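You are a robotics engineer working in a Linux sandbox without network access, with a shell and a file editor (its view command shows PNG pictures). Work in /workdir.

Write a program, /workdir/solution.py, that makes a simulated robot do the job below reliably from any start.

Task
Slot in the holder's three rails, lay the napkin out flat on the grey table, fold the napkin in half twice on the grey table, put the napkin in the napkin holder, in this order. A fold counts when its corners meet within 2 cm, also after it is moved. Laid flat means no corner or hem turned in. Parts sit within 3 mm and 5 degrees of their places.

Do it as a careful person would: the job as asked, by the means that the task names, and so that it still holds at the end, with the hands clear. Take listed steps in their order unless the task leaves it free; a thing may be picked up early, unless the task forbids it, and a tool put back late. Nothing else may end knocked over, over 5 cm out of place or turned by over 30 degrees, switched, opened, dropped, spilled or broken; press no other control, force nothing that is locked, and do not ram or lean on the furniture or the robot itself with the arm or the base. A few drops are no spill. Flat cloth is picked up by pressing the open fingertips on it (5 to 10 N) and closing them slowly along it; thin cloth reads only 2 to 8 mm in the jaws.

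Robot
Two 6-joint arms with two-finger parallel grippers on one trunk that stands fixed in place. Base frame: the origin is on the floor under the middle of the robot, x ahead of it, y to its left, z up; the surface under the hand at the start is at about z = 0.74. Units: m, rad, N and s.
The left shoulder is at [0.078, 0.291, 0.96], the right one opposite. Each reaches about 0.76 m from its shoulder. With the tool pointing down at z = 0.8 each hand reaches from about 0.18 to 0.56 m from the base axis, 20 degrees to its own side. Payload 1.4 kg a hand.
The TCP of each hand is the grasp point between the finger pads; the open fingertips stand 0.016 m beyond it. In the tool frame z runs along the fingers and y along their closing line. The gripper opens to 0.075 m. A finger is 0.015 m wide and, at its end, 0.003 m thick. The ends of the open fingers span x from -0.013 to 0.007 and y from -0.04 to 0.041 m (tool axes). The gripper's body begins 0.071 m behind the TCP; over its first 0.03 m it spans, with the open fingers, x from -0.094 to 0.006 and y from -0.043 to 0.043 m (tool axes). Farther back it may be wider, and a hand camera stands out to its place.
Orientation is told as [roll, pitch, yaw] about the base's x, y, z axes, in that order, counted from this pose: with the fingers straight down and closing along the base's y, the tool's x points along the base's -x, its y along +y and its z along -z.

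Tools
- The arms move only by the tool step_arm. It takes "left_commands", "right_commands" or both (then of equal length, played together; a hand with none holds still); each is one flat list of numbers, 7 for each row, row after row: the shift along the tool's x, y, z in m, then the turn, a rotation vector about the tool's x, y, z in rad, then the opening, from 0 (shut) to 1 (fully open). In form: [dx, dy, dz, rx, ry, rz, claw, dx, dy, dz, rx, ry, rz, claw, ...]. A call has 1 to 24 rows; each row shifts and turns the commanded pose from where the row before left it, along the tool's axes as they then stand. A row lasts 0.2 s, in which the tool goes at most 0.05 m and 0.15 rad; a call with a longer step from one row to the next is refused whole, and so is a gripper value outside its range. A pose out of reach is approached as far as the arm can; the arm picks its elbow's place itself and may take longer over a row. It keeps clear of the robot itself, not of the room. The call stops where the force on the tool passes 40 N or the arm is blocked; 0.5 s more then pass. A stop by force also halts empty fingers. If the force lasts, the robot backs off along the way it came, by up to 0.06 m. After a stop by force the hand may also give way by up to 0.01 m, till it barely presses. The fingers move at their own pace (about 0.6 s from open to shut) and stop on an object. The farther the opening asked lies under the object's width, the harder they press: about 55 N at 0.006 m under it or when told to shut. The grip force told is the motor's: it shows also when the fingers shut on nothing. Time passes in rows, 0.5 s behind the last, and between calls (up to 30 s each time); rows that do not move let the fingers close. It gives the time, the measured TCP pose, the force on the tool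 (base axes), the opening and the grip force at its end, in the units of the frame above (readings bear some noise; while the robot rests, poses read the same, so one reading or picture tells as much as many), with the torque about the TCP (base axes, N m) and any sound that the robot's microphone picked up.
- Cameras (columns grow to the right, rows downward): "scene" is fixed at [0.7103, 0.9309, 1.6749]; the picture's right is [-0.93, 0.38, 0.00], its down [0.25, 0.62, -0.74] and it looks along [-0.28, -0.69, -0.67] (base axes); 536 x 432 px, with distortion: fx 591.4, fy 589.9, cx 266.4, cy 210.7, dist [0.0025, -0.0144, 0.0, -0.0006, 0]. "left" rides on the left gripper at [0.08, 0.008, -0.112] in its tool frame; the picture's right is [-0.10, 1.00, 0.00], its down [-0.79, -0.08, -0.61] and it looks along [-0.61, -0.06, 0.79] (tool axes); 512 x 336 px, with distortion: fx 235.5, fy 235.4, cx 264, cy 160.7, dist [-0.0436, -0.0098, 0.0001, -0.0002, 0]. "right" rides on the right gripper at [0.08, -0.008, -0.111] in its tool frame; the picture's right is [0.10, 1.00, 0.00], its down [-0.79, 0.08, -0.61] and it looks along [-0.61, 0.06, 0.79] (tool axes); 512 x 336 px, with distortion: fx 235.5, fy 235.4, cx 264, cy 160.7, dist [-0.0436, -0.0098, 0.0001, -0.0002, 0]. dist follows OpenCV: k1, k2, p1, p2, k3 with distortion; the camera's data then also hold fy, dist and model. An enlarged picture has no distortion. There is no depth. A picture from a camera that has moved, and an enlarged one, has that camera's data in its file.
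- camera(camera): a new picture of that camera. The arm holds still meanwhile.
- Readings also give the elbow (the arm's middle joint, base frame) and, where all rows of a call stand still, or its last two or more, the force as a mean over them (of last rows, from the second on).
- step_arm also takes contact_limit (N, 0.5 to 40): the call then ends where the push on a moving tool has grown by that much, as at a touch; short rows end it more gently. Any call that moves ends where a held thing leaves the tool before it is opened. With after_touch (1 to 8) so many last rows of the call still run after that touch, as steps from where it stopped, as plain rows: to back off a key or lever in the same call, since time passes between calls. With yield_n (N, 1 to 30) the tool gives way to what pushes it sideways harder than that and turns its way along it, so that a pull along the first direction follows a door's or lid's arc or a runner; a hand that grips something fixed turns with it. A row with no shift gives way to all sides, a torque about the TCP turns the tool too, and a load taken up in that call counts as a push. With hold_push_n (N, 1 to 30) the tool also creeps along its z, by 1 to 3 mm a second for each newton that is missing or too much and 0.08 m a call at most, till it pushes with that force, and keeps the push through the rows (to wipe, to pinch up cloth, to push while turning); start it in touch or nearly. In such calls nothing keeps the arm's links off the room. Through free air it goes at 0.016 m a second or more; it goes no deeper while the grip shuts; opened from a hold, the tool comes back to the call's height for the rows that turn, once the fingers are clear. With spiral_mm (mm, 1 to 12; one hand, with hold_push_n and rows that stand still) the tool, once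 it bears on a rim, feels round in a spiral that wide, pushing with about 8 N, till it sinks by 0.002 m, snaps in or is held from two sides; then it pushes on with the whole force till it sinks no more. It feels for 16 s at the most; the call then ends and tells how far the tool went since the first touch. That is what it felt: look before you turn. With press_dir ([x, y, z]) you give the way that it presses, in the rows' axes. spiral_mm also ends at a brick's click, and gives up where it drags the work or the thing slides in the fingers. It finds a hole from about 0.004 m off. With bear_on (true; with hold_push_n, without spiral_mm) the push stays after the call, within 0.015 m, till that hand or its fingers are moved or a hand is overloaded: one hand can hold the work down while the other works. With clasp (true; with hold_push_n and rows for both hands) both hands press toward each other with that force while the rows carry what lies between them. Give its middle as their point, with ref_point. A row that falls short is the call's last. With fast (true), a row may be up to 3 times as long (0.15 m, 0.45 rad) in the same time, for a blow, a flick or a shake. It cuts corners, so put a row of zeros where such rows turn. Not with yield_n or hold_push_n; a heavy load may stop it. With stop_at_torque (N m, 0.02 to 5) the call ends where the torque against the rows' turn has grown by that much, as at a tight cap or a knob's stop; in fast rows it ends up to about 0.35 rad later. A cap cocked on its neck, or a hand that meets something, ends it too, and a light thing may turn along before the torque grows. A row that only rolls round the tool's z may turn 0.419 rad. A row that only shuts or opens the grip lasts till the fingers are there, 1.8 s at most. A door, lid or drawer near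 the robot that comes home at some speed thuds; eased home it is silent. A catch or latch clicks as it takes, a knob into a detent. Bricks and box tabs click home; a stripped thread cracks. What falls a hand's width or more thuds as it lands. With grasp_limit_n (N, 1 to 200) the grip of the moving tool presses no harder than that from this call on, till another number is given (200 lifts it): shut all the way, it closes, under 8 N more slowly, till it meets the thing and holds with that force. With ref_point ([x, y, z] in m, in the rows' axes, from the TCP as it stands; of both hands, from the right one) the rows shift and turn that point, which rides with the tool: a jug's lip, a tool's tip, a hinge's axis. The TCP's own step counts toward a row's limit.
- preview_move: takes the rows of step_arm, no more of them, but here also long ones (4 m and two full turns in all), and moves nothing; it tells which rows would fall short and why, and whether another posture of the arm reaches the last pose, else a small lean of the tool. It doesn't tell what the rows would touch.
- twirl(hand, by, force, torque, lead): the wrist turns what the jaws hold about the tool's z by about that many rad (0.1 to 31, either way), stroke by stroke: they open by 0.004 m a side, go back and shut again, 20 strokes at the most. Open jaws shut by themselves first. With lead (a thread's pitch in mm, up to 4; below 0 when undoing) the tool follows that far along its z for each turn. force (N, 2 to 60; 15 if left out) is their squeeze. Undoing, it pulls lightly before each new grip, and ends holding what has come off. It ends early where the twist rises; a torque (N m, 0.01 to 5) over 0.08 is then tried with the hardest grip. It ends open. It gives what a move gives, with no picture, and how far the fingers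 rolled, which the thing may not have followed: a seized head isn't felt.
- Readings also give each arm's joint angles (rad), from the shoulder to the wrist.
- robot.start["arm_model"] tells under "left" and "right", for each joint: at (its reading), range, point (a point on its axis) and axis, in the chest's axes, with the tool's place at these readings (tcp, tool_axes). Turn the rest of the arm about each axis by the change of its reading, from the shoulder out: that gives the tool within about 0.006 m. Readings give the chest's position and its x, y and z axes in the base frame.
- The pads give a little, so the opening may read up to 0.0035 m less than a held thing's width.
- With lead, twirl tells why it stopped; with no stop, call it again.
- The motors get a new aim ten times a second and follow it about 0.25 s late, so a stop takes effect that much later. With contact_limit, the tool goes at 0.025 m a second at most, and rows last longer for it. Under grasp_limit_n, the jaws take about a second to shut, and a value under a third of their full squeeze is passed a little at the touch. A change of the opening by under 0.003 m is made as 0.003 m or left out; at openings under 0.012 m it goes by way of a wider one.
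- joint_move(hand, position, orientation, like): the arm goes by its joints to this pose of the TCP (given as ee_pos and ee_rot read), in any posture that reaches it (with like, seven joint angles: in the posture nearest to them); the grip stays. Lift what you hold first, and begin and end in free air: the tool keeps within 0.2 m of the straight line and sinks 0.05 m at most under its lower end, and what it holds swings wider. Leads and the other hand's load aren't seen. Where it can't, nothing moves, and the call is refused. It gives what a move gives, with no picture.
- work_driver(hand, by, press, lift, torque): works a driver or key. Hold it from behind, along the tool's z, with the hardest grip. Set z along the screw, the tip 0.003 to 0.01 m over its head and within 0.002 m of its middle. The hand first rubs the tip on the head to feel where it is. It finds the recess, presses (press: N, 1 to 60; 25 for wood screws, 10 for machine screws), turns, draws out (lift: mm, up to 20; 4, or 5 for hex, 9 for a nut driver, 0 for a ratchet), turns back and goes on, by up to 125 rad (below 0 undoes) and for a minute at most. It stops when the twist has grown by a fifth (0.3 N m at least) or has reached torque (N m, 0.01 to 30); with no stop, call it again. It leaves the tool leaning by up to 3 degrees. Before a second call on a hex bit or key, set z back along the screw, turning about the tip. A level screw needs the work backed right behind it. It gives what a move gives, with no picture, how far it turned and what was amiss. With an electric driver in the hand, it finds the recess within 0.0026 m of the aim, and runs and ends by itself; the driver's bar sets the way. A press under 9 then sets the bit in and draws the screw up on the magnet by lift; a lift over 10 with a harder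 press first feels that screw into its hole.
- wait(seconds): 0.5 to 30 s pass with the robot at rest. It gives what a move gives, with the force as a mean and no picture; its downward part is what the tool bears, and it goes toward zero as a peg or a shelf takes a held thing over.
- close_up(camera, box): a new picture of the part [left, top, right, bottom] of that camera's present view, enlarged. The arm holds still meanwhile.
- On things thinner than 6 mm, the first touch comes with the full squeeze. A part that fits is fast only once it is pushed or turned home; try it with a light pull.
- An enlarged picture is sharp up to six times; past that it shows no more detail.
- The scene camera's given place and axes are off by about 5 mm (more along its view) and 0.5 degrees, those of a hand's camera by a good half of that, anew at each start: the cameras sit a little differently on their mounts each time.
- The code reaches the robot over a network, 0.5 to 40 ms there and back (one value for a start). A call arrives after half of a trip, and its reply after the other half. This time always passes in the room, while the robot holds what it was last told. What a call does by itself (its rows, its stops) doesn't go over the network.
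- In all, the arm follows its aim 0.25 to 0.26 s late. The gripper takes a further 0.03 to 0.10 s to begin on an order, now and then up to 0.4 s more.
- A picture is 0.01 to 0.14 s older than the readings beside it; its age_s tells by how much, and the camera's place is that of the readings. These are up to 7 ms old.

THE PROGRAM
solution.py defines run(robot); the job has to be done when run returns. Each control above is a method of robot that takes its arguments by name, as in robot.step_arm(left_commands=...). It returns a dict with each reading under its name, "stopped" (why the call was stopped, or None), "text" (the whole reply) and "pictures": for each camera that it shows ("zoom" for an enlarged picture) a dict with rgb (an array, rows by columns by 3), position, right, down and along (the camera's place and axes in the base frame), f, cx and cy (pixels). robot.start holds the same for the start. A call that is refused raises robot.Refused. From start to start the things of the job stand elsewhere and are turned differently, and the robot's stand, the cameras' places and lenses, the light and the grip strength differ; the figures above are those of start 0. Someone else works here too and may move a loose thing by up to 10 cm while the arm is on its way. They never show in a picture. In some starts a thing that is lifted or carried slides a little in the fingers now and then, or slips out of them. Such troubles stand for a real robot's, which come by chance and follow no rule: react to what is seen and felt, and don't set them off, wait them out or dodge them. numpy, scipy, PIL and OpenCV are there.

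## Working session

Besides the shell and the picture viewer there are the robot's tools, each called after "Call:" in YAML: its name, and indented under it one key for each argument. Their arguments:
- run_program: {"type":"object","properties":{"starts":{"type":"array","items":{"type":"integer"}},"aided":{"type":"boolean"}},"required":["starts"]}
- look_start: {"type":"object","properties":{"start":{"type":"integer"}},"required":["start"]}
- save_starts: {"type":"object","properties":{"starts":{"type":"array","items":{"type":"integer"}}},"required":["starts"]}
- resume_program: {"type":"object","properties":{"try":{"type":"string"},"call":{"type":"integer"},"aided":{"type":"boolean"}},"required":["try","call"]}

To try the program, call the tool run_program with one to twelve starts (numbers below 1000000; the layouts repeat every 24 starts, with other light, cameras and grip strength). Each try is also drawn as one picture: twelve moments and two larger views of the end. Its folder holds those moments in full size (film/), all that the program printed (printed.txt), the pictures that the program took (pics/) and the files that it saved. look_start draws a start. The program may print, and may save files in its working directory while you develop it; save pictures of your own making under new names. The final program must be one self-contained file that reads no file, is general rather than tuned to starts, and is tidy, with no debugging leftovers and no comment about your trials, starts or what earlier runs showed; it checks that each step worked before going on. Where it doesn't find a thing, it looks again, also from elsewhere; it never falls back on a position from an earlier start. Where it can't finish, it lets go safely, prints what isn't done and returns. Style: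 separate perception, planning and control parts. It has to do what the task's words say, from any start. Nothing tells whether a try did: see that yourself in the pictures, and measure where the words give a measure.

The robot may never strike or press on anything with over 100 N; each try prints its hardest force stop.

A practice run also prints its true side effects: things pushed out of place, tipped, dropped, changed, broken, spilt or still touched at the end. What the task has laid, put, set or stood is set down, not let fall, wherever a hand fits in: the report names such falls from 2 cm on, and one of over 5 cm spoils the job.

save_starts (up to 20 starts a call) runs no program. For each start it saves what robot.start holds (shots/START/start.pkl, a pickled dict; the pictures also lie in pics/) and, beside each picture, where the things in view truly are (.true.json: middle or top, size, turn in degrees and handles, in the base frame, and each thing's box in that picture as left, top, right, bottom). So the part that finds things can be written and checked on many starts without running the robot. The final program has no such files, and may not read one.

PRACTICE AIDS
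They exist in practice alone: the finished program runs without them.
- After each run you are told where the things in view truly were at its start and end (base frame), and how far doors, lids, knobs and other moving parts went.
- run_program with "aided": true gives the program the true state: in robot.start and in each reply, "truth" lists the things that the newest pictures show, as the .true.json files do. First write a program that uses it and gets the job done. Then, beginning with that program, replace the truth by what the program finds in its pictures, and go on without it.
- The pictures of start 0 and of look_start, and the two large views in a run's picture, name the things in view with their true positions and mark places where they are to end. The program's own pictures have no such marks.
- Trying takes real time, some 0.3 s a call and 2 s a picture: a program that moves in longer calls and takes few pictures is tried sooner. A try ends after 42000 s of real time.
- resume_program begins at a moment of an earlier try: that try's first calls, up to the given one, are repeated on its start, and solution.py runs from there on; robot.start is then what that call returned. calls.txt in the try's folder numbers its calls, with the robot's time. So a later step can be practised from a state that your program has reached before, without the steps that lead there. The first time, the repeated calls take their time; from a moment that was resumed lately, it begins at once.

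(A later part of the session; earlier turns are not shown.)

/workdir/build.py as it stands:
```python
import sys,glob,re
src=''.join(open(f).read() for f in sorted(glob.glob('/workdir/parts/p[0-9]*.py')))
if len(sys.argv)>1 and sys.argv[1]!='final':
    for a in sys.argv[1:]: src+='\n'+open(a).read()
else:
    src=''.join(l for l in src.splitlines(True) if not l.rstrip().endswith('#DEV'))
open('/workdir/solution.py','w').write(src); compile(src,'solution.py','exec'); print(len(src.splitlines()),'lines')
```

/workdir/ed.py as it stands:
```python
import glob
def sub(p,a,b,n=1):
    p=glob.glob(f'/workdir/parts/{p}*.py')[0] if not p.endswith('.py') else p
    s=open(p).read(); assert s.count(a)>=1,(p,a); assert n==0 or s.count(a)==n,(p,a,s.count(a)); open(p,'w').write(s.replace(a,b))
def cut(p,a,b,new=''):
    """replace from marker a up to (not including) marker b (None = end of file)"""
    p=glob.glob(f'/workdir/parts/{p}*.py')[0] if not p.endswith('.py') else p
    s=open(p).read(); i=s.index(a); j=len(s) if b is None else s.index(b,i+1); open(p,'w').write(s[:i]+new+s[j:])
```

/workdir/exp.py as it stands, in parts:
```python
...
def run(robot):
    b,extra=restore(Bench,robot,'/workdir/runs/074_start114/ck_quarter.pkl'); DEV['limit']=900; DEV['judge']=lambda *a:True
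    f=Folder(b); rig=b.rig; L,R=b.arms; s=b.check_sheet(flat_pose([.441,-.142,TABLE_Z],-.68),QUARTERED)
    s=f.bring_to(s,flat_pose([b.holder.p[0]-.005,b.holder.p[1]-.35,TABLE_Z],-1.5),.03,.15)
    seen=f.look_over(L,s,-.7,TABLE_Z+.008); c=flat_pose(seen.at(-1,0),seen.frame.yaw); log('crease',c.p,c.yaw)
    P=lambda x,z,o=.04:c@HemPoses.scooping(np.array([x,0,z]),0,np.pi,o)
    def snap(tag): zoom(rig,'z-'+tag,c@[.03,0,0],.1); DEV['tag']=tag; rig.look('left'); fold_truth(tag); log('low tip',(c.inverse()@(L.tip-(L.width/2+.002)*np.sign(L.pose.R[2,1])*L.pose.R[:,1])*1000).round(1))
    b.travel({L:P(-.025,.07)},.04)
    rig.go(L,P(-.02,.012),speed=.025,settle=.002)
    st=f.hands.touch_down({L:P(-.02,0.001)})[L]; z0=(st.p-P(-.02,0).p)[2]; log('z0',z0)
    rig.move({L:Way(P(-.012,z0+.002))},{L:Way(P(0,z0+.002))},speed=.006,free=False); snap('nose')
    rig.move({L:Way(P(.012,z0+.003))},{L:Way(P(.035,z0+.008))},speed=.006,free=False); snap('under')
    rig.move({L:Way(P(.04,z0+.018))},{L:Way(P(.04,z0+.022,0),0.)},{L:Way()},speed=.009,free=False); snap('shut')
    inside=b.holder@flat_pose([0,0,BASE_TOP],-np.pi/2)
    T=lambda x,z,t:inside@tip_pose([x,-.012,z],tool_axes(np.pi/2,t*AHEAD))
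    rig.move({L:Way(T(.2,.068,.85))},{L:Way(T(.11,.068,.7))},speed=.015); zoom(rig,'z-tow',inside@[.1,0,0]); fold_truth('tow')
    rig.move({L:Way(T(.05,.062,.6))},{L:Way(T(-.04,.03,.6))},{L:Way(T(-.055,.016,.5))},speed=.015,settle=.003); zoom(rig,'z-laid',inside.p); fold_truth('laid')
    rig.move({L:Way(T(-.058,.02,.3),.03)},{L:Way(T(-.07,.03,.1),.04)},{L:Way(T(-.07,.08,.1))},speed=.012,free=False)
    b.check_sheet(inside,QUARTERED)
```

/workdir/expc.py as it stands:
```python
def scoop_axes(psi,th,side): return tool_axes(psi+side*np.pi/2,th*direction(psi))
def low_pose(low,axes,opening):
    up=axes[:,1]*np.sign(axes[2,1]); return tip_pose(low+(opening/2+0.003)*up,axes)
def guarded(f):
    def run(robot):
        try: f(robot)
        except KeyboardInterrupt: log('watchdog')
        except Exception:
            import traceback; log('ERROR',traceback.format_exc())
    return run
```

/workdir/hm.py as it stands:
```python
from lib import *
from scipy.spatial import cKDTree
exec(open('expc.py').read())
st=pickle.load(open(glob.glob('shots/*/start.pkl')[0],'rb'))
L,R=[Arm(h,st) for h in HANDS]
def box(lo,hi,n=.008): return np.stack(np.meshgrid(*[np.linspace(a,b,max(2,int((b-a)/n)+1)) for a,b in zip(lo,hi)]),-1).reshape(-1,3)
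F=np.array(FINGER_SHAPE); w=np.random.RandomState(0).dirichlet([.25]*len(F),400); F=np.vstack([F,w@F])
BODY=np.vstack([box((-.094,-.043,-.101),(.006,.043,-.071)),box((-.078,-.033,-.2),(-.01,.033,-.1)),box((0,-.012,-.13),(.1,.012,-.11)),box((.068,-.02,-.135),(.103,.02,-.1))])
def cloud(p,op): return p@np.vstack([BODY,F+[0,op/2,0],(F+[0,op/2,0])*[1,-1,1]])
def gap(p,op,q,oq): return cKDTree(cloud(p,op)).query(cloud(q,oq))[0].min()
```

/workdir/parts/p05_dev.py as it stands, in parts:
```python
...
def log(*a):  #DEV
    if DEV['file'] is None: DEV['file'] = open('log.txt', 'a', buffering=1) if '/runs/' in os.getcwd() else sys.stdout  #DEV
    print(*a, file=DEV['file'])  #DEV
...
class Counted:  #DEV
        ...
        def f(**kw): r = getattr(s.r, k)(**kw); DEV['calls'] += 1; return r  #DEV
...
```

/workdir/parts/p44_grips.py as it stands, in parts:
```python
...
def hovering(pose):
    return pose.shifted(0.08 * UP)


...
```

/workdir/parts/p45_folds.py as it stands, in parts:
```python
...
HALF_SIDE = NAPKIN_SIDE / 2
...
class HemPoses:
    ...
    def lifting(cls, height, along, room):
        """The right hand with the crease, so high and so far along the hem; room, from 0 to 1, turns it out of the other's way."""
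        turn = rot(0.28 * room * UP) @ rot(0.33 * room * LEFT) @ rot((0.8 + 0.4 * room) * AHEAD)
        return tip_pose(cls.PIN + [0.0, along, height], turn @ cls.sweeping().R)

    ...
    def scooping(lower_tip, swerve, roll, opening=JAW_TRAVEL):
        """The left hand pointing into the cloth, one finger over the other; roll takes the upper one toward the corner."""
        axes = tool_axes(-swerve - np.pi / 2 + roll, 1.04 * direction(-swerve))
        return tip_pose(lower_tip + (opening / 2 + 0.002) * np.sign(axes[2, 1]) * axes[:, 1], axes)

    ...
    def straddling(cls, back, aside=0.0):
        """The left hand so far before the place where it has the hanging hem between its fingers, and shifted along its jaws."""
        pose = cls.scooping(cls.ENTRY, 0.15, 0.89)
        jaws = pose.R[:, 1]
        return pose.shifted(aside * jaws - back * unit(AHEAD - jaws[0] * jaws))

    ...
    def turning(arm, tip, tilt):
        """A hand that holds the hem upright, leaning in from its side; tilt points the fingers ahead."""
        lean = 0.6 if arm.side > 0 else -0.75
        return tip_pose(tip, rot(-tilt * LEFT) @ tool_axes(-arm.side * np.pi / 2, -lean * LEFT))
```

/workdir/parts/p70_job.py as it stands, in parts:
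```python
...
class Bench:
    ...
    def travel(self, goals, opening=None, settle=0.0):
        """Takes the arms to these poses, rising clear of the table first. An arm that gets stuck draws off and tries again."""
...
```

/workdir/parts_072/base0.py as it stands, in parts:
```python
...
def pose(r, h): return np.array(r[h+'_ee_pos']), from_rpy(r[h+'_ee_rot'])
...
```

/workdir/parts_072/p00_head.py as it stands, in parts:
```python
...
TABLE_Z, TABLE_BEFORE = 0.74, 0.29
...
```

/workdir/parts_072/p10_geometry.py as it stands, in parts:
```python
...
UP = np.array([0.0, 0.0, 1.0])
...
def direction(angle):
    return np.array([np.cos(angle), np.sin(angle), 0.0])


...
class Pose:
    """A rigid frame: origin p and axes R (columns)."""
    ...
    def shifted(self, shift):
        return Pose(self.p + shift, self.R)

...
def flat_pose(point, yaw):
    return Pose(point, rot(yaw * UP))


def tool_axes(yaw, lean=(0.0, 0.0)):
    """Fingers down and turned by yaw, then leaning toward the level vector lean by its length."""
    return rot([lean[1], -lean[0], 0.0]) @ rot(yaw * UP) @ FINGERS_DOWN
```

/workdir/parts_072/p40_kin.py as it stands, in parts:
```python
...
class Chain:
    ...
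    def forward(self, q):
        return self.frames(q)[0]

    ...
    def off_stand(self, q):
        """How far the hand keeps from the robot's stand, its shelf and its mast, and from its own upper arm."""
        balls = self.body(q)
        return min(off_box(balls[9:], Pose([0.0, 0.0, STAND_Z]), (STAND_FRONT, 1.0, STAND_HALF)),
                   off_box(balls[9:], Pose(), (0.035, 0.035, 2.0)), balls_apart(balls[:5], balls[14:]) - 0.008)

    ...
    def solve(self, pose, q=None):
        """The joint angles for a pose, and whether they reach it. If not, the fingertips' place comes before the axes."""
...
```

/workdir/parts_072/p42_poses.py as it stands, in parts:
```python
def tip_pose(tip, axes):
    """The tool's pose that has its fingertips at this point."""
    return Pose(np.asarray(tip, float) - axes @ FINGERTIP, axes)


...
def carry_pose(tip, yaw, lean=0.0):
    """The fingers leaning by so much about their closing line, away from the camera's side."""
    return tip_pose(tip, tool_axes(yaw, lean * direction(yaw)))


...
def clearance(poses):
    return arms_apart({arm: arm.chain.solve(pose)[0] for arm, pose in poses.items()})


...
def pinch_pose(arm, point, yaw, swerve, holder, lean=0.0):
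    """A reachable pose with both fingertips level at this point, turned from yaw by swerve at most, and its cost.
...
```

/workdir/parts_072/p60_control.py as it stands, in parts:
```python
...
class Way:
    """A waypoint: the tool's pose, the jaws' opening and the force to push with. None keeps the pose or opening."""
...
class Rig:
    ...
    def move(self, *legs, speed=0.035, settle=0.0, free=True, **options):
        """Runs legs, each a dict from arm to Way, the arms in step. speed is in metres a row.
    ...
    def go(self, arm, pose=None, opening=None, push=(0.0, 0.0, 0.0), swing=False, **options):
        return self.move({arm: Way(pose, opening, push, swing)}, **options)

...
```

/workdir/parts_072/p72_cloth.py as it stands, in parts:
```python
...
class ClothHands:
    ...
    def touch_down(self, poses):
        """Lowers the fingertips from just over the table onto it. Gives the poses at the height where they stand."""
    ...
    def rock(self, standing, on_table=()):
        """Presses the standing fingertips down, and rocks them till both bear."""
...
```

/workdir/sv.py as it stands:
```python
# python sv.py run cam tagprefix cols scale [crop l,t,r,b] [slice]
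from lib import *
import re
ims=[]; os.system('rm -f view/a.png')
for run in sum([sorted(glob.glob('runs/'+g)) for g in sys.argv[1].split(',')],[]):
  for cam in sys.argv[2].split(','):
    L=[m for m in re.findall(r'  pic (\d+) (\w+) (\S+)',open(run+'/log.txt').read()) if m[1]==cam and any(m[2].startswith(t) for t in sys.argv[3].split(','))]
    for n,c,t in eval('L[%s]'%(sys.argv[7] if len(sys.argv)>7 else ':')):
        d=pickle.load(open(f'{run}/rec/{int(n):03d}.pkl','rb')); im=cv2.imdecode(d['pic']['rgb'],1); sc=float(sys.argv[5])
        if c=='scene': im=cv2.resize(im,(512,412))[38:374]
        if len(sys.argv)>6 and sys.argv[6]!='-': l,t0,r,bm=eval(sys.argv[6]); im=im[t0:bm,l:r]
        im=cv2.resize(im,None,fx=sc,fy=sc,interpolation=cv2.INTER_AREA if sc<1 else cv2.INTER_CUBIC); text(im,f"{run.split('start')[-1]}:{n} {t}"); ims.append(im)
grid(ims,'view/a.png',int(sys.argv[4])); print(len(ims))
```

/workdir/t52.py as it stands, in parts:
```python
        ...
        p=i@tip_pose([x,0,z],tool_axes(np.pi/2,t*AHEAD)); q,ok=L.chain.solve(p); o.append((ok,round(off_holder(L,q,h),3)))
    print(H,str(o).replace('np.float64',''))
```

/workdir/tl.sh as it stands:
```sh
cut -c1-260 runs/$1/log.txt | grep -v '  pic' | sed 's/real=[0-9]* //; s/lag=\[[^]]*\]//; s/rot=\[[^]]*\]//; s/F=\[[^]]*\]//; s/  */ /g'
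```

```bash
cd /workdir; sh tl.sh 075_start114 | cut -c1-150 | tail -60; python sv.py '075*' scene,left z-,nose,under,shut 4 0.8
```

```text
 cal chi 0.0 err [0. 0. 0.]
 cal chi 0.0 err [0. 0. 0.]
NAPKIN check4 open 0.27 top 0.761 [[560, -136, 744], [540, -114, 741], [549, -123, 743], [563, -141, 741]] sides [ 7. 30. 13. 23.]
GAPS4 xy gaps [ 6. 13. 17. 23. 30. 35.]
SHEET [ 441. -142.] -0.68 [181. 166.] rim [8. 7. 6. 6. 6.] unseen 0 place [ 441. -142.] -0.68
SLIDE ('right', array([ 0.441, -0.142, 0.74 ]), array([ 0.534, -0.142, 0.74 ]), -0.82)
 t=443.3 r n=10 tip=[ 442.3 -140.1 819.5] miss=[-1. -2. 0.5] w=0.064 gf=0.0 
 t=444.6 r n=4 tip=[ 440.5 -140.3 756.1] miss=[ 0.8 -1.9 -1.1] w=0.064 gf=0.0 
 t=446.2 r n=5 tip=[ 440.6 -140.1 741.6] miss=[ 0.6 -2. -7.6] w=0.064 gf=0.3 
 t=448.3 r n=7 tip=[ 440.7 -139.1 740.9] miss=[-0.1 -1. 0.7] w=0.064 gf=0.1 
 pressed right [ 0.1 1. -0.7] tilt 0.3
 t=451.7 r n=14 tip=[ 515.6 -142.9 740.8] miss=[18.6 2.4 0. ] w=0.064 gf=0.0 
 t=453.4 r n=6 tip=[ 515.8 -144.6 818.8] miss=[-1.3 2.2 1.9] w=0.064 gf=0.1 
 t=456.6 r n=13 tip=[ 290.2 -419.5 942.7] miss=[-0.2 -0.5 -2.7] w=0.064 gf=0.0 
NAPKIN check4 open 0.27 top 0.759 [[602, -225, 741], [604, -193, 741], [603, -206, 743], [601, -229, 741]] sides [ 4. 32. 13. 23.]
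GAPS4 xy gaps [ 4. 13. 19. 23. 32. 36.]
SHEET [ 512. -145.] -1.44 [178. 165.] rim [9. 8. 8. 8. 6.] unseen 0 place [ 534. -142.] -1.5
 t=461.4 l n=20 tip=[448.7 -99.4 893.6] miss=[ 1.7 2.9 -1.8] w=0.0749 gf=0.2 
 over left 394 [4.3 1. 0. ] 0.008 [171. 165.]
crease [ 0.501 -0.0647 0.74 ] -1.4289139468259864
 t=464.6 l n=12 tip=[502.4 -52.1 827.9] miss=[-3.3 1.2 1.1] w=0.0399 gf=0.0 
 t=465.9 l n=4 tip=[503.7 -59.6 776.3] miss=[-3.9 3.7 -5.3] w=0.0399 gf=0.0 
 t=466.7 l n=1 tip=[505.7 -59.5 777.1] miss=[-5.9 3.6 -6.1] w=0.0399 gf=0.0 
 t=467.6 l n=1 tip=[498.5 -55.9 769. ] miss=[1.2 0. 2. ] w=0.0399 gf=0.1 
 t=468.3 l n=1 tip=[504.3 -58.3 775.2] miss=[-4.5 2.4 -4.3] w=0.0399 gf=0.0 
 t=469.7 l n=4 tip=[506.1 -59.2 761.8] miss=[-6.3 3.2 -7.8] w=0.0399 gf=0.2 
z0 0.0028260584801511612
 t=471.2 l n=5 tip=[508.4 -78.7 771.4] miss=[-5.8 3. -7.6] w=0.0399 gf=0.0 
NAPKIN z-nose open 0.27 top 0.762 [[602, -225, 741], [604, -193, 741], [603, -206, 743], [601, -229, 741]] sides [ 4. 32. 13. 23.]
nose xy gaps [ 4. 13. 19. 23. 32. 36.]
low tip [ 3.7 5.3 11.8]
 t=473.4 l n=8 tip=[ 513.4 -113.3 778.6] miss=[-5.9 2.9 -8.8] w=0.0399 gf=0.1 
NAPKIN z-under open 0.25 top 0.773 [[603, -233, 741], [605, -202, 741], [605, -214, 743], [601, -238, 741]] sides [ 5. 31. 12. 24.]
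under xy gaps [ 5. 12. 19. 24. 31. 36.]
low tip [39.4 5.2 19.5]
 t=475.7 l n=8 tip=[ 511.6 -109.1 771.4] miss=[-4.8 3.8 -4.9] w=0.0 gf=40.8 
NAPKIN z-shut open 0.25 top 0.774 [[603, -233, 741], [605, -202, 741], [605, -214, 743], [601, -238, 741]] sides [ 5. 31. 12. 24.]
shut xy gaps [ 5. 12. 19. 24. 31. 36.]
low tip [43.9 4.5 29.2]
 t=479.5 l n=16 tip=[529.6 94.9 814.8] miss=[-0.4 2.6 1.2] w=0.0 gf=40.2 
NAPKIN z-tow open 0.26 top 0.764 [[603, -233, 741], [605, -201, 741], [605, -214, 743], [601, -237, 741]] sides [ 4. 32. 13. 23.]
tow xy gaps [ 4. 13. 19. 23. 32. 36.]
 t=482.9 l n=14 tip=[529.8 259.2 765.2] miss=[-3.5 3.3 -1.2] w=0.0 gf=40.4 
 t=483.6 l n=1 tip=[526.8 261.2 761.2] miss=[-0.4 1.3 2.8] w=0.0 gf=40.3 
 t=484.4 l n=1 tip=[528. 261.9 763.5] miss=[-1.7 0.6 0.5] w=0.0 gf=40.8 
NAPKIN z-laid open 0.26 top 0.764 [[603, -233, 741], [605, -201, 741], [605, -214, 743], [601, -237, 741]] sides [ 4. 32. 13. 23.]
laid xy gaps [ 4. 13. 19. 23. 32. 36.]
 t=487.4 l n=12 tip=[527.4 273.8 826.3] miss=[-1.3 3.7 1.7] w=0.0399 gf=0.1 
 t=489.9 l n=10 tip=[290.4 417.1 935.5] miss=[-0.4 2.9 4.5] w=0.0399 gf=0.1 
NAPKIN check4 open 0.26 top 0.764 [[603, -233, 741], [605, -201, 741], [605, -214, 743], [601, -237, 741]] sides [ 4. 32. 13. 23.]
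GAPS4 xy gaps [ 4. 13. 19. 23. 32. 36.]
11
```

View /workdir/view/a.png

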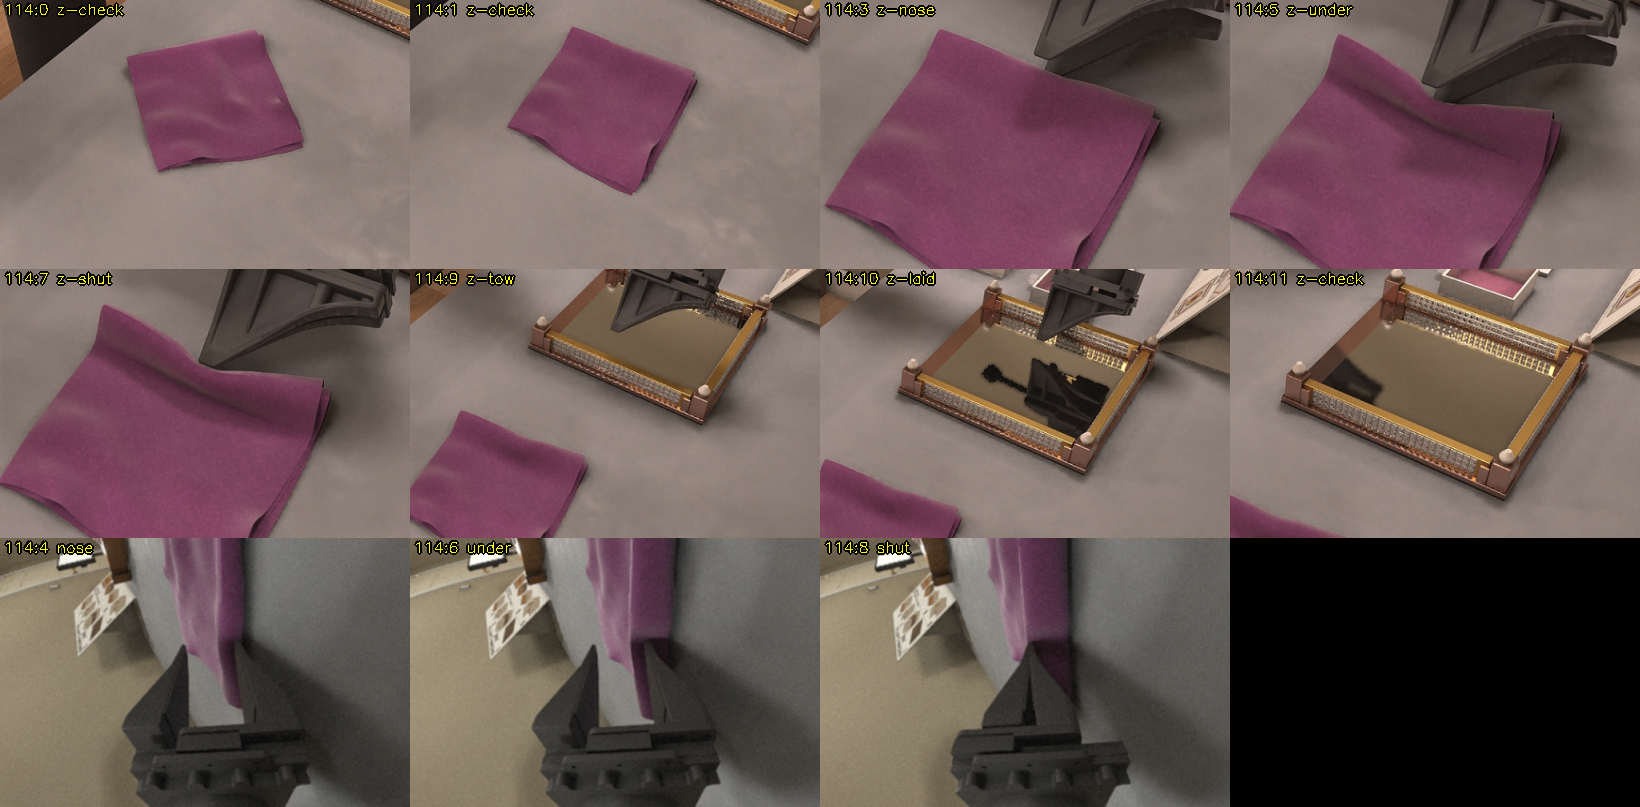

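```bash
cd /workdir && cat > e.py <<'E'
from ed import *
cut('exp.py',"    b.travel({L:P(-.025,.07)},.04)","    rig.move({L:Way(P(.04,z0+.018))}",'''    rp=pinch_pose(R,c@[.08,0,0],c.yaw+np.pi,0,b.holder,.4)[0]; log('rp',rp.p,rp.R[:,2])
    b.travel({L:P(-.025,.07),R:hovering(rp)},.04)
    rig.move({L:Way(P(-.012,.012)),R:Way(rp.shifted(.015*UP),.06)},speed=.025,settle=.003)
    f.hands.rock(f.hands.touch_down({R:rp}))
    rig.move({L:Way(P(-.012,-.004),push=-4*UP)},speed=.006,free=False); snap('nose'); z0=0
    g=R.goal
    for d in (.035,.065): rig.move({R:Way(g.shifted(-d*c.R[:,0]),push=-6*UP)},speed=.008,free=False); snap('under')
    rig.go(R,R.pose.shifted(.015*UP)); rig.go(R,R.goal.shifted(.05*UP+.08*c.R[:,0])); c=c@Pose([-.052,0,0])
''')
E
python e.py; python build.py expc.py exp.py
```

```text
2671 lines
```

Call:
resume_program:
  try: "074_start114"
  call: 310
  aided: true

```text
start 114: the program ran to its end; ended at 495 s after 37 calls; force stops 0; side effects: none; picture: runs/076_start114/film.png
truly, at the start (base frame, m): rhinestone rail middle [0.264, 0.147, 0.752], turned 85.0 degrees; rhinestone rail middle [0.327, 0.24, 0.752], turned 79.0 degrees; rhinestone rail middle [0.381, 0.214, 0.752], turned -87.0 degrees; napkin middle [0.458, -0.144, 0.755], its own corners [[0.508, -0.11, 0.741], [0.546, -0.179, 0.751], [0.445, -0.303, 0.741], [0.383, -0.041, 0.741]], 37% lying open; grey table top [0.595, -0.07, 0.74], turned -90.0 degrees; napkin holder top [0.54, 0.205, 0.748], turned -90.0 degrees; napkin holder middle [0.54, 0.205, 0.766], turned -90.0 degrees; little drawer middle [0.344, 0.455, 0.755], turned -90.0 degrees; little drawer middle [0.499, 0.415, 0.755], turned -90.0 degrees; little drawer middle [0.344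, 0.58, 0.755], turned -90.0 degrees; chest top middle [0.505, 0.558, 0.755], turned -90.0 degrees
truly, at the end (base frame, m): rhinestone rail middle [0.539, 0.091, 0.76], turned -180.0 degrees; rhinestone rail middle [0.538, 0.321, 0.76], turned -180.0 degrees; rhinestone rail middle [0.654, 0.206, 0.76], turned -90.0 degrees; napkin middle [0.533, 0.211, 0.751], its own corners [[0.609, 0.12, 0.749], [0.613, 0.145, 0.749], [0.612, 0.138, 0.749], [0.607, 0.117, 0.749]], 26% lying open; grey table top [0.595, -0.07, 0.74], turned -90.0 degrees; napkin holder top [0.54, 0.206, 0.748], turned -90.0 degrees; little drawer middle [0.344, 0.455, 0.755], turned -90.0 degrees; little drawer middle [0.344, 0.58, 0.755], turned -90.0 degrees; little drawer middle [0.499, 0.415, 0.755], turned -90.0 degrees; red tape gun middle [0.449, -0.576, 0.769], turned 10.0 degrees; chest top middle [0.505, 0.558, 0.755], turned -90.0 degrees; napkin holder middle [0.54, 0.206, 0.766], turned -90.0 degrees; brown carton left bottom flap middle [0.358, -0.765, 0.748], turned to 0.0 degrees (shut 90.0, open 0.0); chest base middle [0.495, 0.73, 0.812], turned -90.0 degrees; brown carton left wall middle [0.445, -0.765, 0.748], turned to 2.0 degrees (shut 90.0, open 0.0); brown carton front bottom flap middle [0.354, -0.79, 0.742], turned to 0.0 degrees (shut 90.0, open 0.0)
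truly, parts that move: brown carton left bottom flap turns from 90 (shut) to 0 (open) degrees: 0 at the start, 0 to 0 on the way, 0 at the end; brown carton left wall turns from 90 (shut) to 0 (open) degrees: 2 at the start, 2 to 2 on the way, 2 at the end; brown carton front bottom flap turns from 90 (shut) to 0 (open) degrees: 0 at the start, 0 to 0 on the way, 0 at the end
```

```bash
cd /workdir; sh tl.sh 076_start114 | cut -c1-150 | tail -42 | grep -v 'xy gaps'; python sv.py '076*' scene,left z-,nose,under,shut 4 0.8
```

```text
 over left 391 [4.2 0.6 0. ] 0.01 [171. 165.]
crease [ 0.4999 -0.0641 0.74 ] -1.4230724954394884
rp [ 0.513 -0.1521 0.7536] [-0.0573 0.3852 -0.9211]
 t=465.6 l n=16 tip=[498.8 -49.9 825. ] miss=[-0.9 -0.5 3.9] w=0.0393 gf=0.0 
 t=465.6 r n=16 tip=[ 512.8 -139.9 821. ] miss=[-1. -3.3 -1. ] w=0.0416 gf=0.0 
 t=466.9 l n=4 tip=[501.4 -64.2 775. ] miss=[-1.6 0.9 -4. ] w=0.0393 gf=0.2 
 t=466.9 r n=4 tip=[ 510.8 -140.2 757. ] miss=[ 0.9 -3. -2. ] w=0.0584 gf=0.1 
 t=467.6 l n=1 tip=[501.6 -64.2 772.2] miss=[-1.8 1. -1.2] w=0.0393 gf=0.2 
 t=467.6 r n=1 tip=[ 511.6 -143.6 752.9] miss=[0.1 0.4 2.1] w=0.0584 gf=0.1 
 t=469.1 r n=5 tip=[ 512.6 -143.5 744.4] miss=[ -0.8 0.2 -10.4] w=0.0584 gf=0.1 
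 t=471.1 r n=7 tip=[ 513.3 -143.1 744.4] miss=[-0.7 -0.4 0.1] w=0.0584 gf=0.1 
 pressed right [ 0.7 0.4 -0.1] tilt -0.1
 t=472.5 l n=4 tip=[500.5 -61.8 758.8] miss=[-0.7 -1.4 -3.8] w=0.0389 gf=0.0 
NAPKIN z-nose open 0.27 top 0.759 [[603, -224, 741], [605, -192, 741], [604, -204, 743], [602, -227, 741]] sides [ 3. 32. 12. 23.]
low tip [-13.6 0.7 -0. ]
 t=474.4 r n=6 tip=[ 510.5 -119.2 743.5] miss=[-2.4 10.7 0.9] w=0.0584 gf=0.1 
NAPKIN z-under open 0.26 top 0.763 [[600, -203, 741], [602, -171, 741], [602, -184, 743], [599, -207, 741]] sides [ 4. 32. 13. 23.]
low tip [-13.5 0.7 -0.1]
 t=476.0 r n=5 tip=[507.5 -90.8 743.8] miss=[-3.7 12. 0.6] w=0.0584 gf=0.1 
NAPKIN z-under open 0.25 top 0.775 [[597, -175, 741], [599, -143, 741], [598, -156, 743], [595, -179, 741]] sides [ 4. 32. 13. 23.]
low tip [-13.6 0.7 -0.1]
 t=477.2 r n=3 tip=[505.9 -92.7 755.5] miss=[1.5 1.9 3.3] w=0.0584 gf=0.0 
 t=478.5 r n=4 tip=[ 520.6 -172.2 806.3] miss=[-1.4 2.3 2.5] w=0.0584 gf=0.1 
 t=480.8 l n=9 tip=[500.6 -53.5 763.5] miss=[-2.3 0.3 0.2] w=0.0116 gf=53.7 
NAPKIN z-shut open 0.25 top 0.783 [[597, -177, 741], [599, -145, 741], [599, -157, 743], [595, -181, 741]] sides [ 4. 32. 12. 24.]
low tip [37.4 2.6 17. ]
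 t=484.3 l n=13 tip=[525.5 98.9 810.4] miss=[ 3.7 -1.4 5.6] w=0.0116 gf=53.6 
NAPKIN z-tow open 0.21 top 0.837 [[601, -15, 741], [608, 18, 741], [606, 5, 742], [599, -18, 741]] sides [ 4. 34. 13. 24.]
 t=487.7 l n=14 tip=[525.4 262.3 762.8] miss=[0.9 0.2 1.2] w=0.0116 gf=53.2 
NAPKIN z-laid open 0.25 top 0.793 [[610, 119, 749], [613, 144, 749], [612, 138, 749], [607, 116, 749]] sides [ 4. 25. 6. 23.]
 t=490.6 l n=12 tip=[524.6 276.3 824. ] miss=[1.5 1.2 4. ] w=0.0396 gf=0.1 
 t=494.8 l n=18 tip=[288. 418.9 937.6] miss=[2. 1.1 2.4] w=0.0396 gf=0.1 
 t=494.8 r n=18 tip=[ 288.1 -420.3 943.1] miss=[ 1.9 0.3 -3.1] w=0.0584 gf=0.1 
NAPKIN check4 open 0.26 top 0.77 [[609, 120, 749], [613, 145, 749], [612, 138, 749], [607, 117, 749]] sides [ 4. 25. 7. 22.]
SHEET [529. 213.] -1.59 [185. 165.] rim [11. 5. 5. 5. 4.] unseen 0 place [539. 208.] -1.55
13
```

View /workdir/view/a.png

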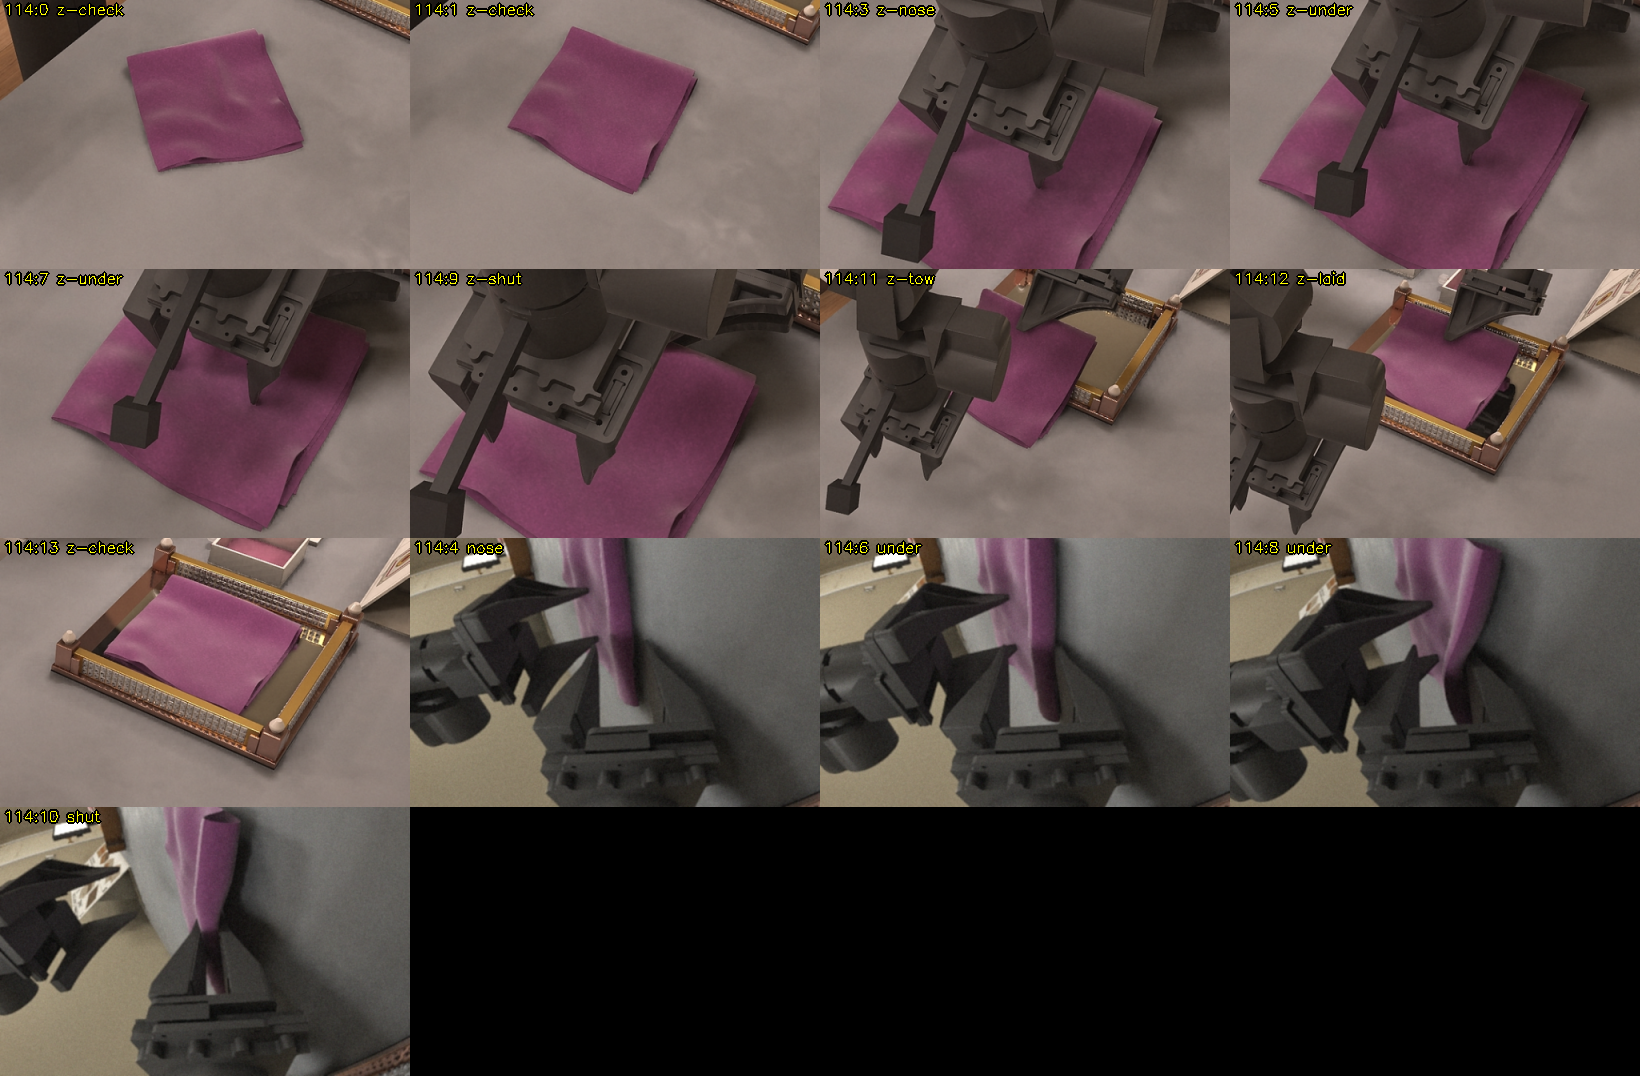

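```bash
cd /workdir
cat > t53.py <<'E'
from hm import *
hem=HemPoses
for yaw in (-.6,-.5):
 for corner in ((.373,.02),(.373,-.06),(.40,.04),(.40,-.04)):
    f=flat_pose([*corner,TABLE_Z],yaw); c=f@flat_pose([.032,-HALF_SIDE,0],np.pi/2); o=[]
    for sw in (0.2,0,-.2):
        p=c@hem.scooping(np.array([-.01,0,0]),sw,np.pi,.04); q,ok=R.chain.solve(p); o.append((ok,round(R.chain.off_stand(q),3)))
    lp=carry_pose(c@[.03,-.08,0],c.yaw+np.pi,.4); p=c@hem.scooping(np.array([-.01,0,0]),0,np.pi,.04)
    g=f@Pose([0,-.04,0]); s=[(L.chain.solve(g@hem.straddling(.085,a))[1],round(L.chain.off_stand(L.chain.solve(g@hem.straddling(.085,a))[0]),3)) for a in (-.018,0,.06)]
    q,ok=R.chain.solve(g@hem.lifting(.09,.03,1)); 
    t=[(a.chain.solve(g@hem.turning(a,np.array(tp),tl))[1],round(a.chain.off_stand(a.chain.solve(g@hem.turning(a,np.array(tp),tl))[0]),3)) for a,tp,tl in ((L,[0,-.05,.135],.3),(R,[0,-.137,.145],.3),(L,[.23,-.05,0],.15),(R,[.23,-.137,0],.15))]
    print(yaw,corner,str([o,L.chain.solve(lp)[1],round(gap(lp,.06,p,.04),3),round(clearance({L:lp,R:p}),3),s,(ok,round(R.chain.off_stand(q),3)),t]).replace('np.float64','').replace('True','T').replace('False','F'))
E
python t53.py
```

```text
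-0.6 (0.373, 0.02) [[(F, -0.01), (F, 0.019), (F, 0.017)], F, (0.041), 0.042, [(T, 0.007), (T, 0.021), (T, 0.073)], (T, 0.055), [(T, 0.148), (T, 0.048), (F, 0.224), (T, 0.184)]]
-0.6 (0.373, -0.06) [[(F, 0.023), (F, 0.022), (F, 0.021)], F, (0.041), 0.017, [(T, 0.007), (T, 0.021), (T, 0.073)], (F, 0.047), [(T, 0.148), (T, 0.044), (F, 0.178), (T, 0.191)]]
-0.6 (0.4, 0.04) [[(F, 0.025), (F, 0.021), (F, 0.017)], F, (0.041), 0.045, [(T, 0.028), (T, 0.044), (T, 0.098)], (T, 0.079), [(T, 0.169), (T, 0.067), (F, 0.237), (T, 0.204)]]
-0.6 (0.4, -0.04) [[(F, 0.033), (F, 0.022), (F, 0.022)], F, (0.041), 0.038, [(T, 0.028), (T, 0.044), (T, 0.098)], (F, 0.074), [(T, 0.169), (T, 0.065), (F, 0.191), (T, 0.212)]]
-0.5 (0.373, 0.02) [[(F, 0.028), (F, 0.025), (F, 0.023)], F, (0.041), 0.047, [(T, 0.011), (T, 0.024), (T, 0.074)], (T, 0.074), [(T, 0.154), (T, 0.067), (F, 0.233), (T, 0.214)]]
-0.5 (0.373, -0.06) [[(F, 0.034), (F, 0.033), (F, 0.051)], F, (0.041), 0.029, [(T, 0.011), (T, 0.024), (T, 0.074)], (F, 0.058), [(T, 0.154), (T, 0.067), (F, 0.187), (T, 0.223)]]
-0.5 (0.4, 0.04) [[(F, 0.02), (F, 0.016), (F, 0.015)], F, (0.041), 0.049, [(T, 0.029), (T, 0.046), (T, 0.1)], (T, 0.099), [(T, 0.172), (T, 0.083), (F, 0.244), (T, 0.23)]]
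-0.5 (0.4, -0.04) [[(F, 0.025), (F, 0.023), (F, 0.019)], F, (0.041), 0.04, [(T, 0.029), (T, 0.046), (T, 0.1)], (F, 0.086), [(T, 0.172), (T, 0.083), (F, 0.199), (T, 0.236)]]
```

```bash
cd /workdir && cat parts/p40*.py | sed -n 1,108p | grep -v '^$' | cut -c1-160; cat > t54.py <<'E'
from hm import *
hem=HemPoses
print(R.chain.low,R.chain.high) if hasattr(R.chain,'low') else print(vars(R.chain).keys())
f=flat_pose([.39,.03,TABLE_Z],-.55); c=f@flat_pose([.032,-HALF_SIDE,0],np.pi/2)
for roll in (np.pi,0):
  for sw in (.5,.25,0,-.25):
    p=c@hem.scooping(np.array([-.01,0,0]),sw,roll,.04); q,ok=R.chain.solve(p); print(roll,sw,ok,q,R.chain.forward(q).gap(p),R.chain.off_stand(q))
print(R.chain.solve(f@hem.lifting(.09,.03,1)))
E
python t54.py
```

```text
# =============================================================================
# Planning: what the arms can reach
# =============================================================================
def balls_apart(one, two):
    """The gap between two sets of balls, each with rows of x, y, z and radius."""
    return float((np.linalg.norm(one[:, None, :3] - two[None, :, :3], axis=-1) - one[:, None, 3] - two[None, :, 3]).min())
def off_box(balls, frame, half):
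    """How far balls keep from a box, given by the pose of its middle and its half sizes."""
    return float((np.linalg.norm(np.maximum(np.abs(frame.inverse() @ balls[:, :3]) - half, 0), axis=1) - balls[:, 3]).min())
class Chain:
    """One arm's kinematics, from the robot's arm model. Works on the six joints that move."""
    MOVING = [0, 1, 3, 4, 5, 6]
    MARGIN = np.array([0.05, 0.06, 0.05, 0.05, 0.05, 0.08])
    LEAST_BEND = 0.25
    HAND = np.array([[-0.044, 0, -0.125, 0.036], [0.085, 0, -0.122, 0.018], [0.03, 0, -0.122, 0.018],
                     [-0.003, 0, -0.005, 0.022], [-0.012, 0, -0.045, 0.032]]
                    + [[x, y, -0.085, 0.024] for x in (-0.074, -0.016) for y in (-0.026, 0.026)])
    def __init__(self, model, chest):
        self.zero = np.array(model["at"])[self.MOVING]
        self.points = chest @ np.array(model["point"])[self.MOVING]
        self.axes = np.array([unit(a) for a in np.array(model["axis"])[self.MOVING]]) @ chest.R.T
        self.tool = chest @ Pose(model["tcp"], Rotation.from_matrix(np.array(model["tool_axes"]).T).as_matrix())
        self.low, self.high = (np.array(model["range"])[self.MOVING].T + [self.MARGIN, -self.MARGIN])
        upper, fore = unit(self.points[2] - self.points[1]), unit(self.points[3] - self.points[2])
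        self.low[2] = self.zero[2] - np.arccos(upper @ fore) + self.LEAST_BEND
        self.base = self.points[0]
    def frames(self, q):
        """The tool's pose, and each joint's axis and a point on it."""
        R, p, axes, points = np.eye(3), np.zeros(3), [], []
        for axis, point, angle in zip(self.axes, self.points, q - self.zero):
            axes.append(R @ axis)
            points.append(R @ point + p)
            R = R @ rot(axis * angle)
            p = points[-1] - R @ point
        return Pose(p, R) @ self.tool, np.array(axes), np.array(points)
    def forward(self, q):
        return self.frames(q)[0]
    def jacobian(self, q, point=(0.0, 0.0, 0.0)):
        """The tool's pose, and how the joints shift this point of it and turn it."""
        tool, axes, points = self.frames(q)
        return tool, np.vstack([np.cross(axes, tool @ point - points).T, axes.T])
    def body(self, q):
        """Balls that cover the arm, from the shoulder to the fingers and the camera: rows of x, y, z and radius."""
        tool, axes, joints = self.frames(q)
        links = np.vstack([np.linspace(joints[1], joints[2], 6), np.linspace(joints[2], joints[3], 7)[1:],
                           joints[4] + 0.015 * axes[4], joints[5]])
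        return np.vstack([np.c_[links, np.full(len(links), 0.038)], np.c_[tool @ self.HAND[:, :3], self.HAND[:, 3]]])
    def off_stand(self, q):
        """How far the hand keeps from the robot's stand, its shelf and its mast, and from its own upper arm."""
        balls = self.body(q)
        return min(off_box(balls[9:], Pose([0.0, 0.0, STAND_Z]), (STAND_FRONT, 1.0, STAND_HALF)),
                   off_box(balls[9:], Pose(), (0.035, 0.035, 2.0)), balls_apart(balls[:5], balls[14:]) - 0.008)
    def offset_by(self, offsets):
        """This chain for joints that truly stand so much beyond their readings."""
        other = copy.copy(self)
        other.zero = self.zero - offsets
        return other
    def solve(self, pose, q=None):
        """The joint angles for a pose, and whether they reach it. If not, the fingertips' place comes before the axes."""
        watch()  #DEV
        tip = pose @ FINGERTIP
        if q is None:
            side, out = self.axes[0, 2], heading(pose @ [-0.044, 0, -0.166] - self.base)
            roll = wrap(heading(pose.R[:, 1]) - np.pi / 2 - out)
            q = np.array([side * out, 0.5, 1.6, 0.8, np.pi / 2, -side * roll])
        q = np.clip(q, self.low, self.high)
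        aim = pose.R
        for count in range(34):
            tool, slopes = self.jacobian(q, FINGERTIP)
            aim = tool.R if count == 28 else aim
            error = np.r_[tip - tool @ FINGERTIP, rotvec(aim @ tool.R.T)]
            if norm(error) < 1e-4:
                break
            weights = np.r_[[1.0] * 3, [0.1 if count < 4 else 0.03] * 3]
            slopes, pull, free = slopes * weights[:, None], error * weights, np.ones(6, bool)
            for _ in range(3):
                step = np.linalg.solve((slopes * free).T @ (slopes * free) + 5e-5 * np.eye(6), (slopes * free).T @ pull)
                stuck = (q <= self.low) & (step < 0) | (q >= self.high) & (step > 0)
                if not stuck.any():
                    break
                free &= ~stuck
            room = np.where(step > 0, self.high - q, q - self.low) + 1e-4
            step *= min(1.0, (np.minimum(room + (room < 2e-4), 0.4) / np.maximum(np.abs(step), 1e-9)).min())
            q = np.clip(q + step * (0.5 if 10 < count < 28 else 1.0), self.low, self.high)
        return q, norm(error[:3]) < 1e-3 and norm(rotvec(pose.R @ tool.R.T)) < 4e-3
    def nearest(self, pose):
        """The reachable pose that is nearest to this one."""
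        return self.forward(self.solve(pose)[0])
    def reaches(self, pose):
        return self.solve(pose)[1]
[-2.5331 -1.4759  0.49   -1.4859  0.0849 -1.9795] [2.9694 1.9995 3.0043 1.4859 3.0567 1.9795]
3.141592653589793 0.5 False [ 0.8275  0.7771  2.9254 -1.4859  1.8457 -1.3774] (0.0014338648493712855, 0.09155779614094184) 0.010660881753453512
3.141592653589793 0.25 False [ 0.5979  0.7446  2.9745 -1.4859  1.4162 -1.6638] (0.0019376345811950126, 0.12436781517420008) 0.02524644530033266
3.141592653589793 0 False [ 0.3593  0.8112  2.9548 -1.4859  0.9996 -1.9788] (0.000960484836681005, 0.060506731453977496) 0.02070442150728652
3.141592653589793 -0.25 False [ 0.2982  0.838   2.9393 -1.4859  0.8756 -1.9795] (0.0019817892468496174, 0.20750084043112862) 0.017565421053749246
0 0.5 False [ 0.3276  0.7618  2.9428 -1.4859  1.3953  1.442 ] (0.001691423937443177, 0.10836084716318438) 0.017026035623005992
0 0.25 False [ 0.1696  0.8311  2.8685 -1.4859  1.0576  1.2231] (0.00039160632896660186, 0.02166628702281397) 0.010509813537980185
0 0 True [ 0.0804  0.7436  2.7413 -1.1308  0.8003  0.9645] (1.3826452688001554e-06, 7.714791076100208e-05) 0.0164094723300884
0 -0.25 True [ 0.0472  0.6843  2.5457 -0.6139  0.6252  0.6208] (1.5948486092057712e-06, 8.917403903229138e-05) 0.03187111512845474
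(array([ 0.27  ,  0.3649,  2.6803, -0.7384,  0.5362, -1.4802]), True)
```

```bash
cd /workdir && cat > t53.py <<'E'
from hm import *
hem=HemPoses
def side(tip,lean,sw,roll): return tip_pose(tip,tool_axes(sw-roll,lean*direction(np.pi/2+sw)))
def st(a,p): q,ok=a.chain.solve(p); return '%s%d'%('' if ok else 'F(%.2f)'%a.chain.forward(q).gap(p)[1],a.chain.off_stand(q)*1000)
for yaw in (-.7,-.55):
 for corner in ((.39,.04),(.39,-.06),(.41,.02),(.41,-.06)):
    f=flat_pose([*corner,TABLE_Z],yaw); c=f@flat_pose([.032,-HALF_SIDE,0],np.pi/2); g=f@Pose([0,-.04,0])
    print(yaw,corner,'pan',[st(R,c@hem.scooping(np.array([-.01,0,0]),sw,0,.04)) for sw in (0,-.2)],'push',[st(L,carry_pose(c@[.03,-y,0],c.yaw+np.pi+t,.3)) for y,t in ((.07,.3),(.05,.6))],
      'strad',[st(L,g@hem.straddling(.085,a)) for a in (-.018,0)],'lift',[st(R,g@side([.03,-.107,.09],l,.4,.7)) for l in (1.2,1.1)],
      'top',[st(R,f@side([x,-.137,.145],l,s,1.4)) for x,l,s in ((0,1.,.1),(-.03,1.,.1),(-.03,.85,.3))],'land',[st(R,f@side([.18,-.137,.035],.85,0,2.1))],[st(L,f@hem.turning(L,np.array([.18,-.05,0]),t)) for t in (.15,.35,.55)])
p=hem.straddling(0); print([round(gap(p.shifted(s*p.R[:,1]),.075,side([.027,-.109,.09],1.2,.4,.7),0),3) for s in (-.02,0,.03)])
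print(gap(hem.scooping(hem.GRIP,.5,0),.075,side([.027,-.145,.04],1.1,.25,.3),0),gap(hem.scooping(hem.ENTRY+[0,.025,-.006],.25,.6),.075,side([.027,-.139,.07],1.2,.4,.7),0))
for l in (.6,.85,1.): r=side([0,-.137,.035],l,0,1.8); print(l,gap(hem.turning(L,np.array([0,-.05,.025]),.2),.075,r,.05),cloud(r,.05)[:,2].min())
E
python t53.py
```

```text
-0.7 (0.39, 0.04) pan ['F(0.03)-10', '-5'] push ['158', '152'] strad ['20', '35'] lift ['71', '93'] top ['F(0.50)96', 'F(0.59)85', 'F(0.38)89'] land ['F(0.63)187'] ['F(0.13)253', '250', '227']
-0.7 (0.39, -0.06) pan ['-13', '-5'] push ['F(0.26)143', 'F(0.15)143'] strad ['20', '35'] lift ['77', '81'] top ['F(0.12)53', 'F(0.20)40', '49'] land ['F(0.37)163'] ['F(0.37)208', 'F(0.19)207', 'F(0.01)208']
-0.7 (0.41, 0.02) pan ['6', '14'] push ['F(0.06)174', '172'] strad ['34', '51'] lift ['95', '108'] top ['F(0.42)106', 'F(0.50)93', 'F(0.29)97'] land ['F(0.59)203'] ['F(0.23)248', 'F(0.06)249', '236']
-0.7 (0.41, -0.06) pan ['6', '14'] push ['F(0.30)159', 'F(0.20)160'] strad ['34', '51'] lift ['92', '97'] top ['F(0.13)73', 'F(0.20)59', '66'] land ['F(0.39)185'] ['F(0.44)209', 'F(0.26)209', 'F(0.08)210']
-0.55 (0.39, 0.04) pan ['16', '28'] push ['187', '178'] strad ['21', '37'] lift ['108', '116'] top ['F(0.30)106', 'F(0.38)90', 'F(0.16)94'] land ['F(0.53)225'] ['F(0.10)263', '254', '228']
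-0.55 (0.39, -0.06) pan ['16', '28'] push ['F(0.30)166', 'F(0.20)165'] strad ['21', '37'] lift ['92', '96'] top ['71', '47', '75'] land ['F(0.28)201'] ['F(0.33)218', 'F(0.15)216', '213']
-0.55 (0.41, 0.02) pan ['36', '48'] push ['F(0.10)200', '198'] strad ['35', '52'] lift ['124', '132'] top ['F(0.23)116', 'F(0.29)99', 'F(0.08)103'] land ['F(0.49)240'] ['F(0.20)257', 'F(0.02)257', '237']
-0.55 (0.41, -0.06) pan ['36', '48'] push ['F(0.35)171', 'F(0.25)170'] strad ['35', '52'] lift ['103', '107'] top ['90', '66', '94'] land ['F(0.30)223'] ['F(0.40)219', 'F(0.22)218', 'F(0.04)218']
[np.float64(0.018), np.float64(0.034), np.float64(0.017)]
0.08753841362206755 0.04680576047391126
0.6 0.05299101171852284 0.027943671037236342
0.85 0.07680651355068076 0.0185001864936857
1.0 0.0787974918198596 -0.0007858818911795976
```

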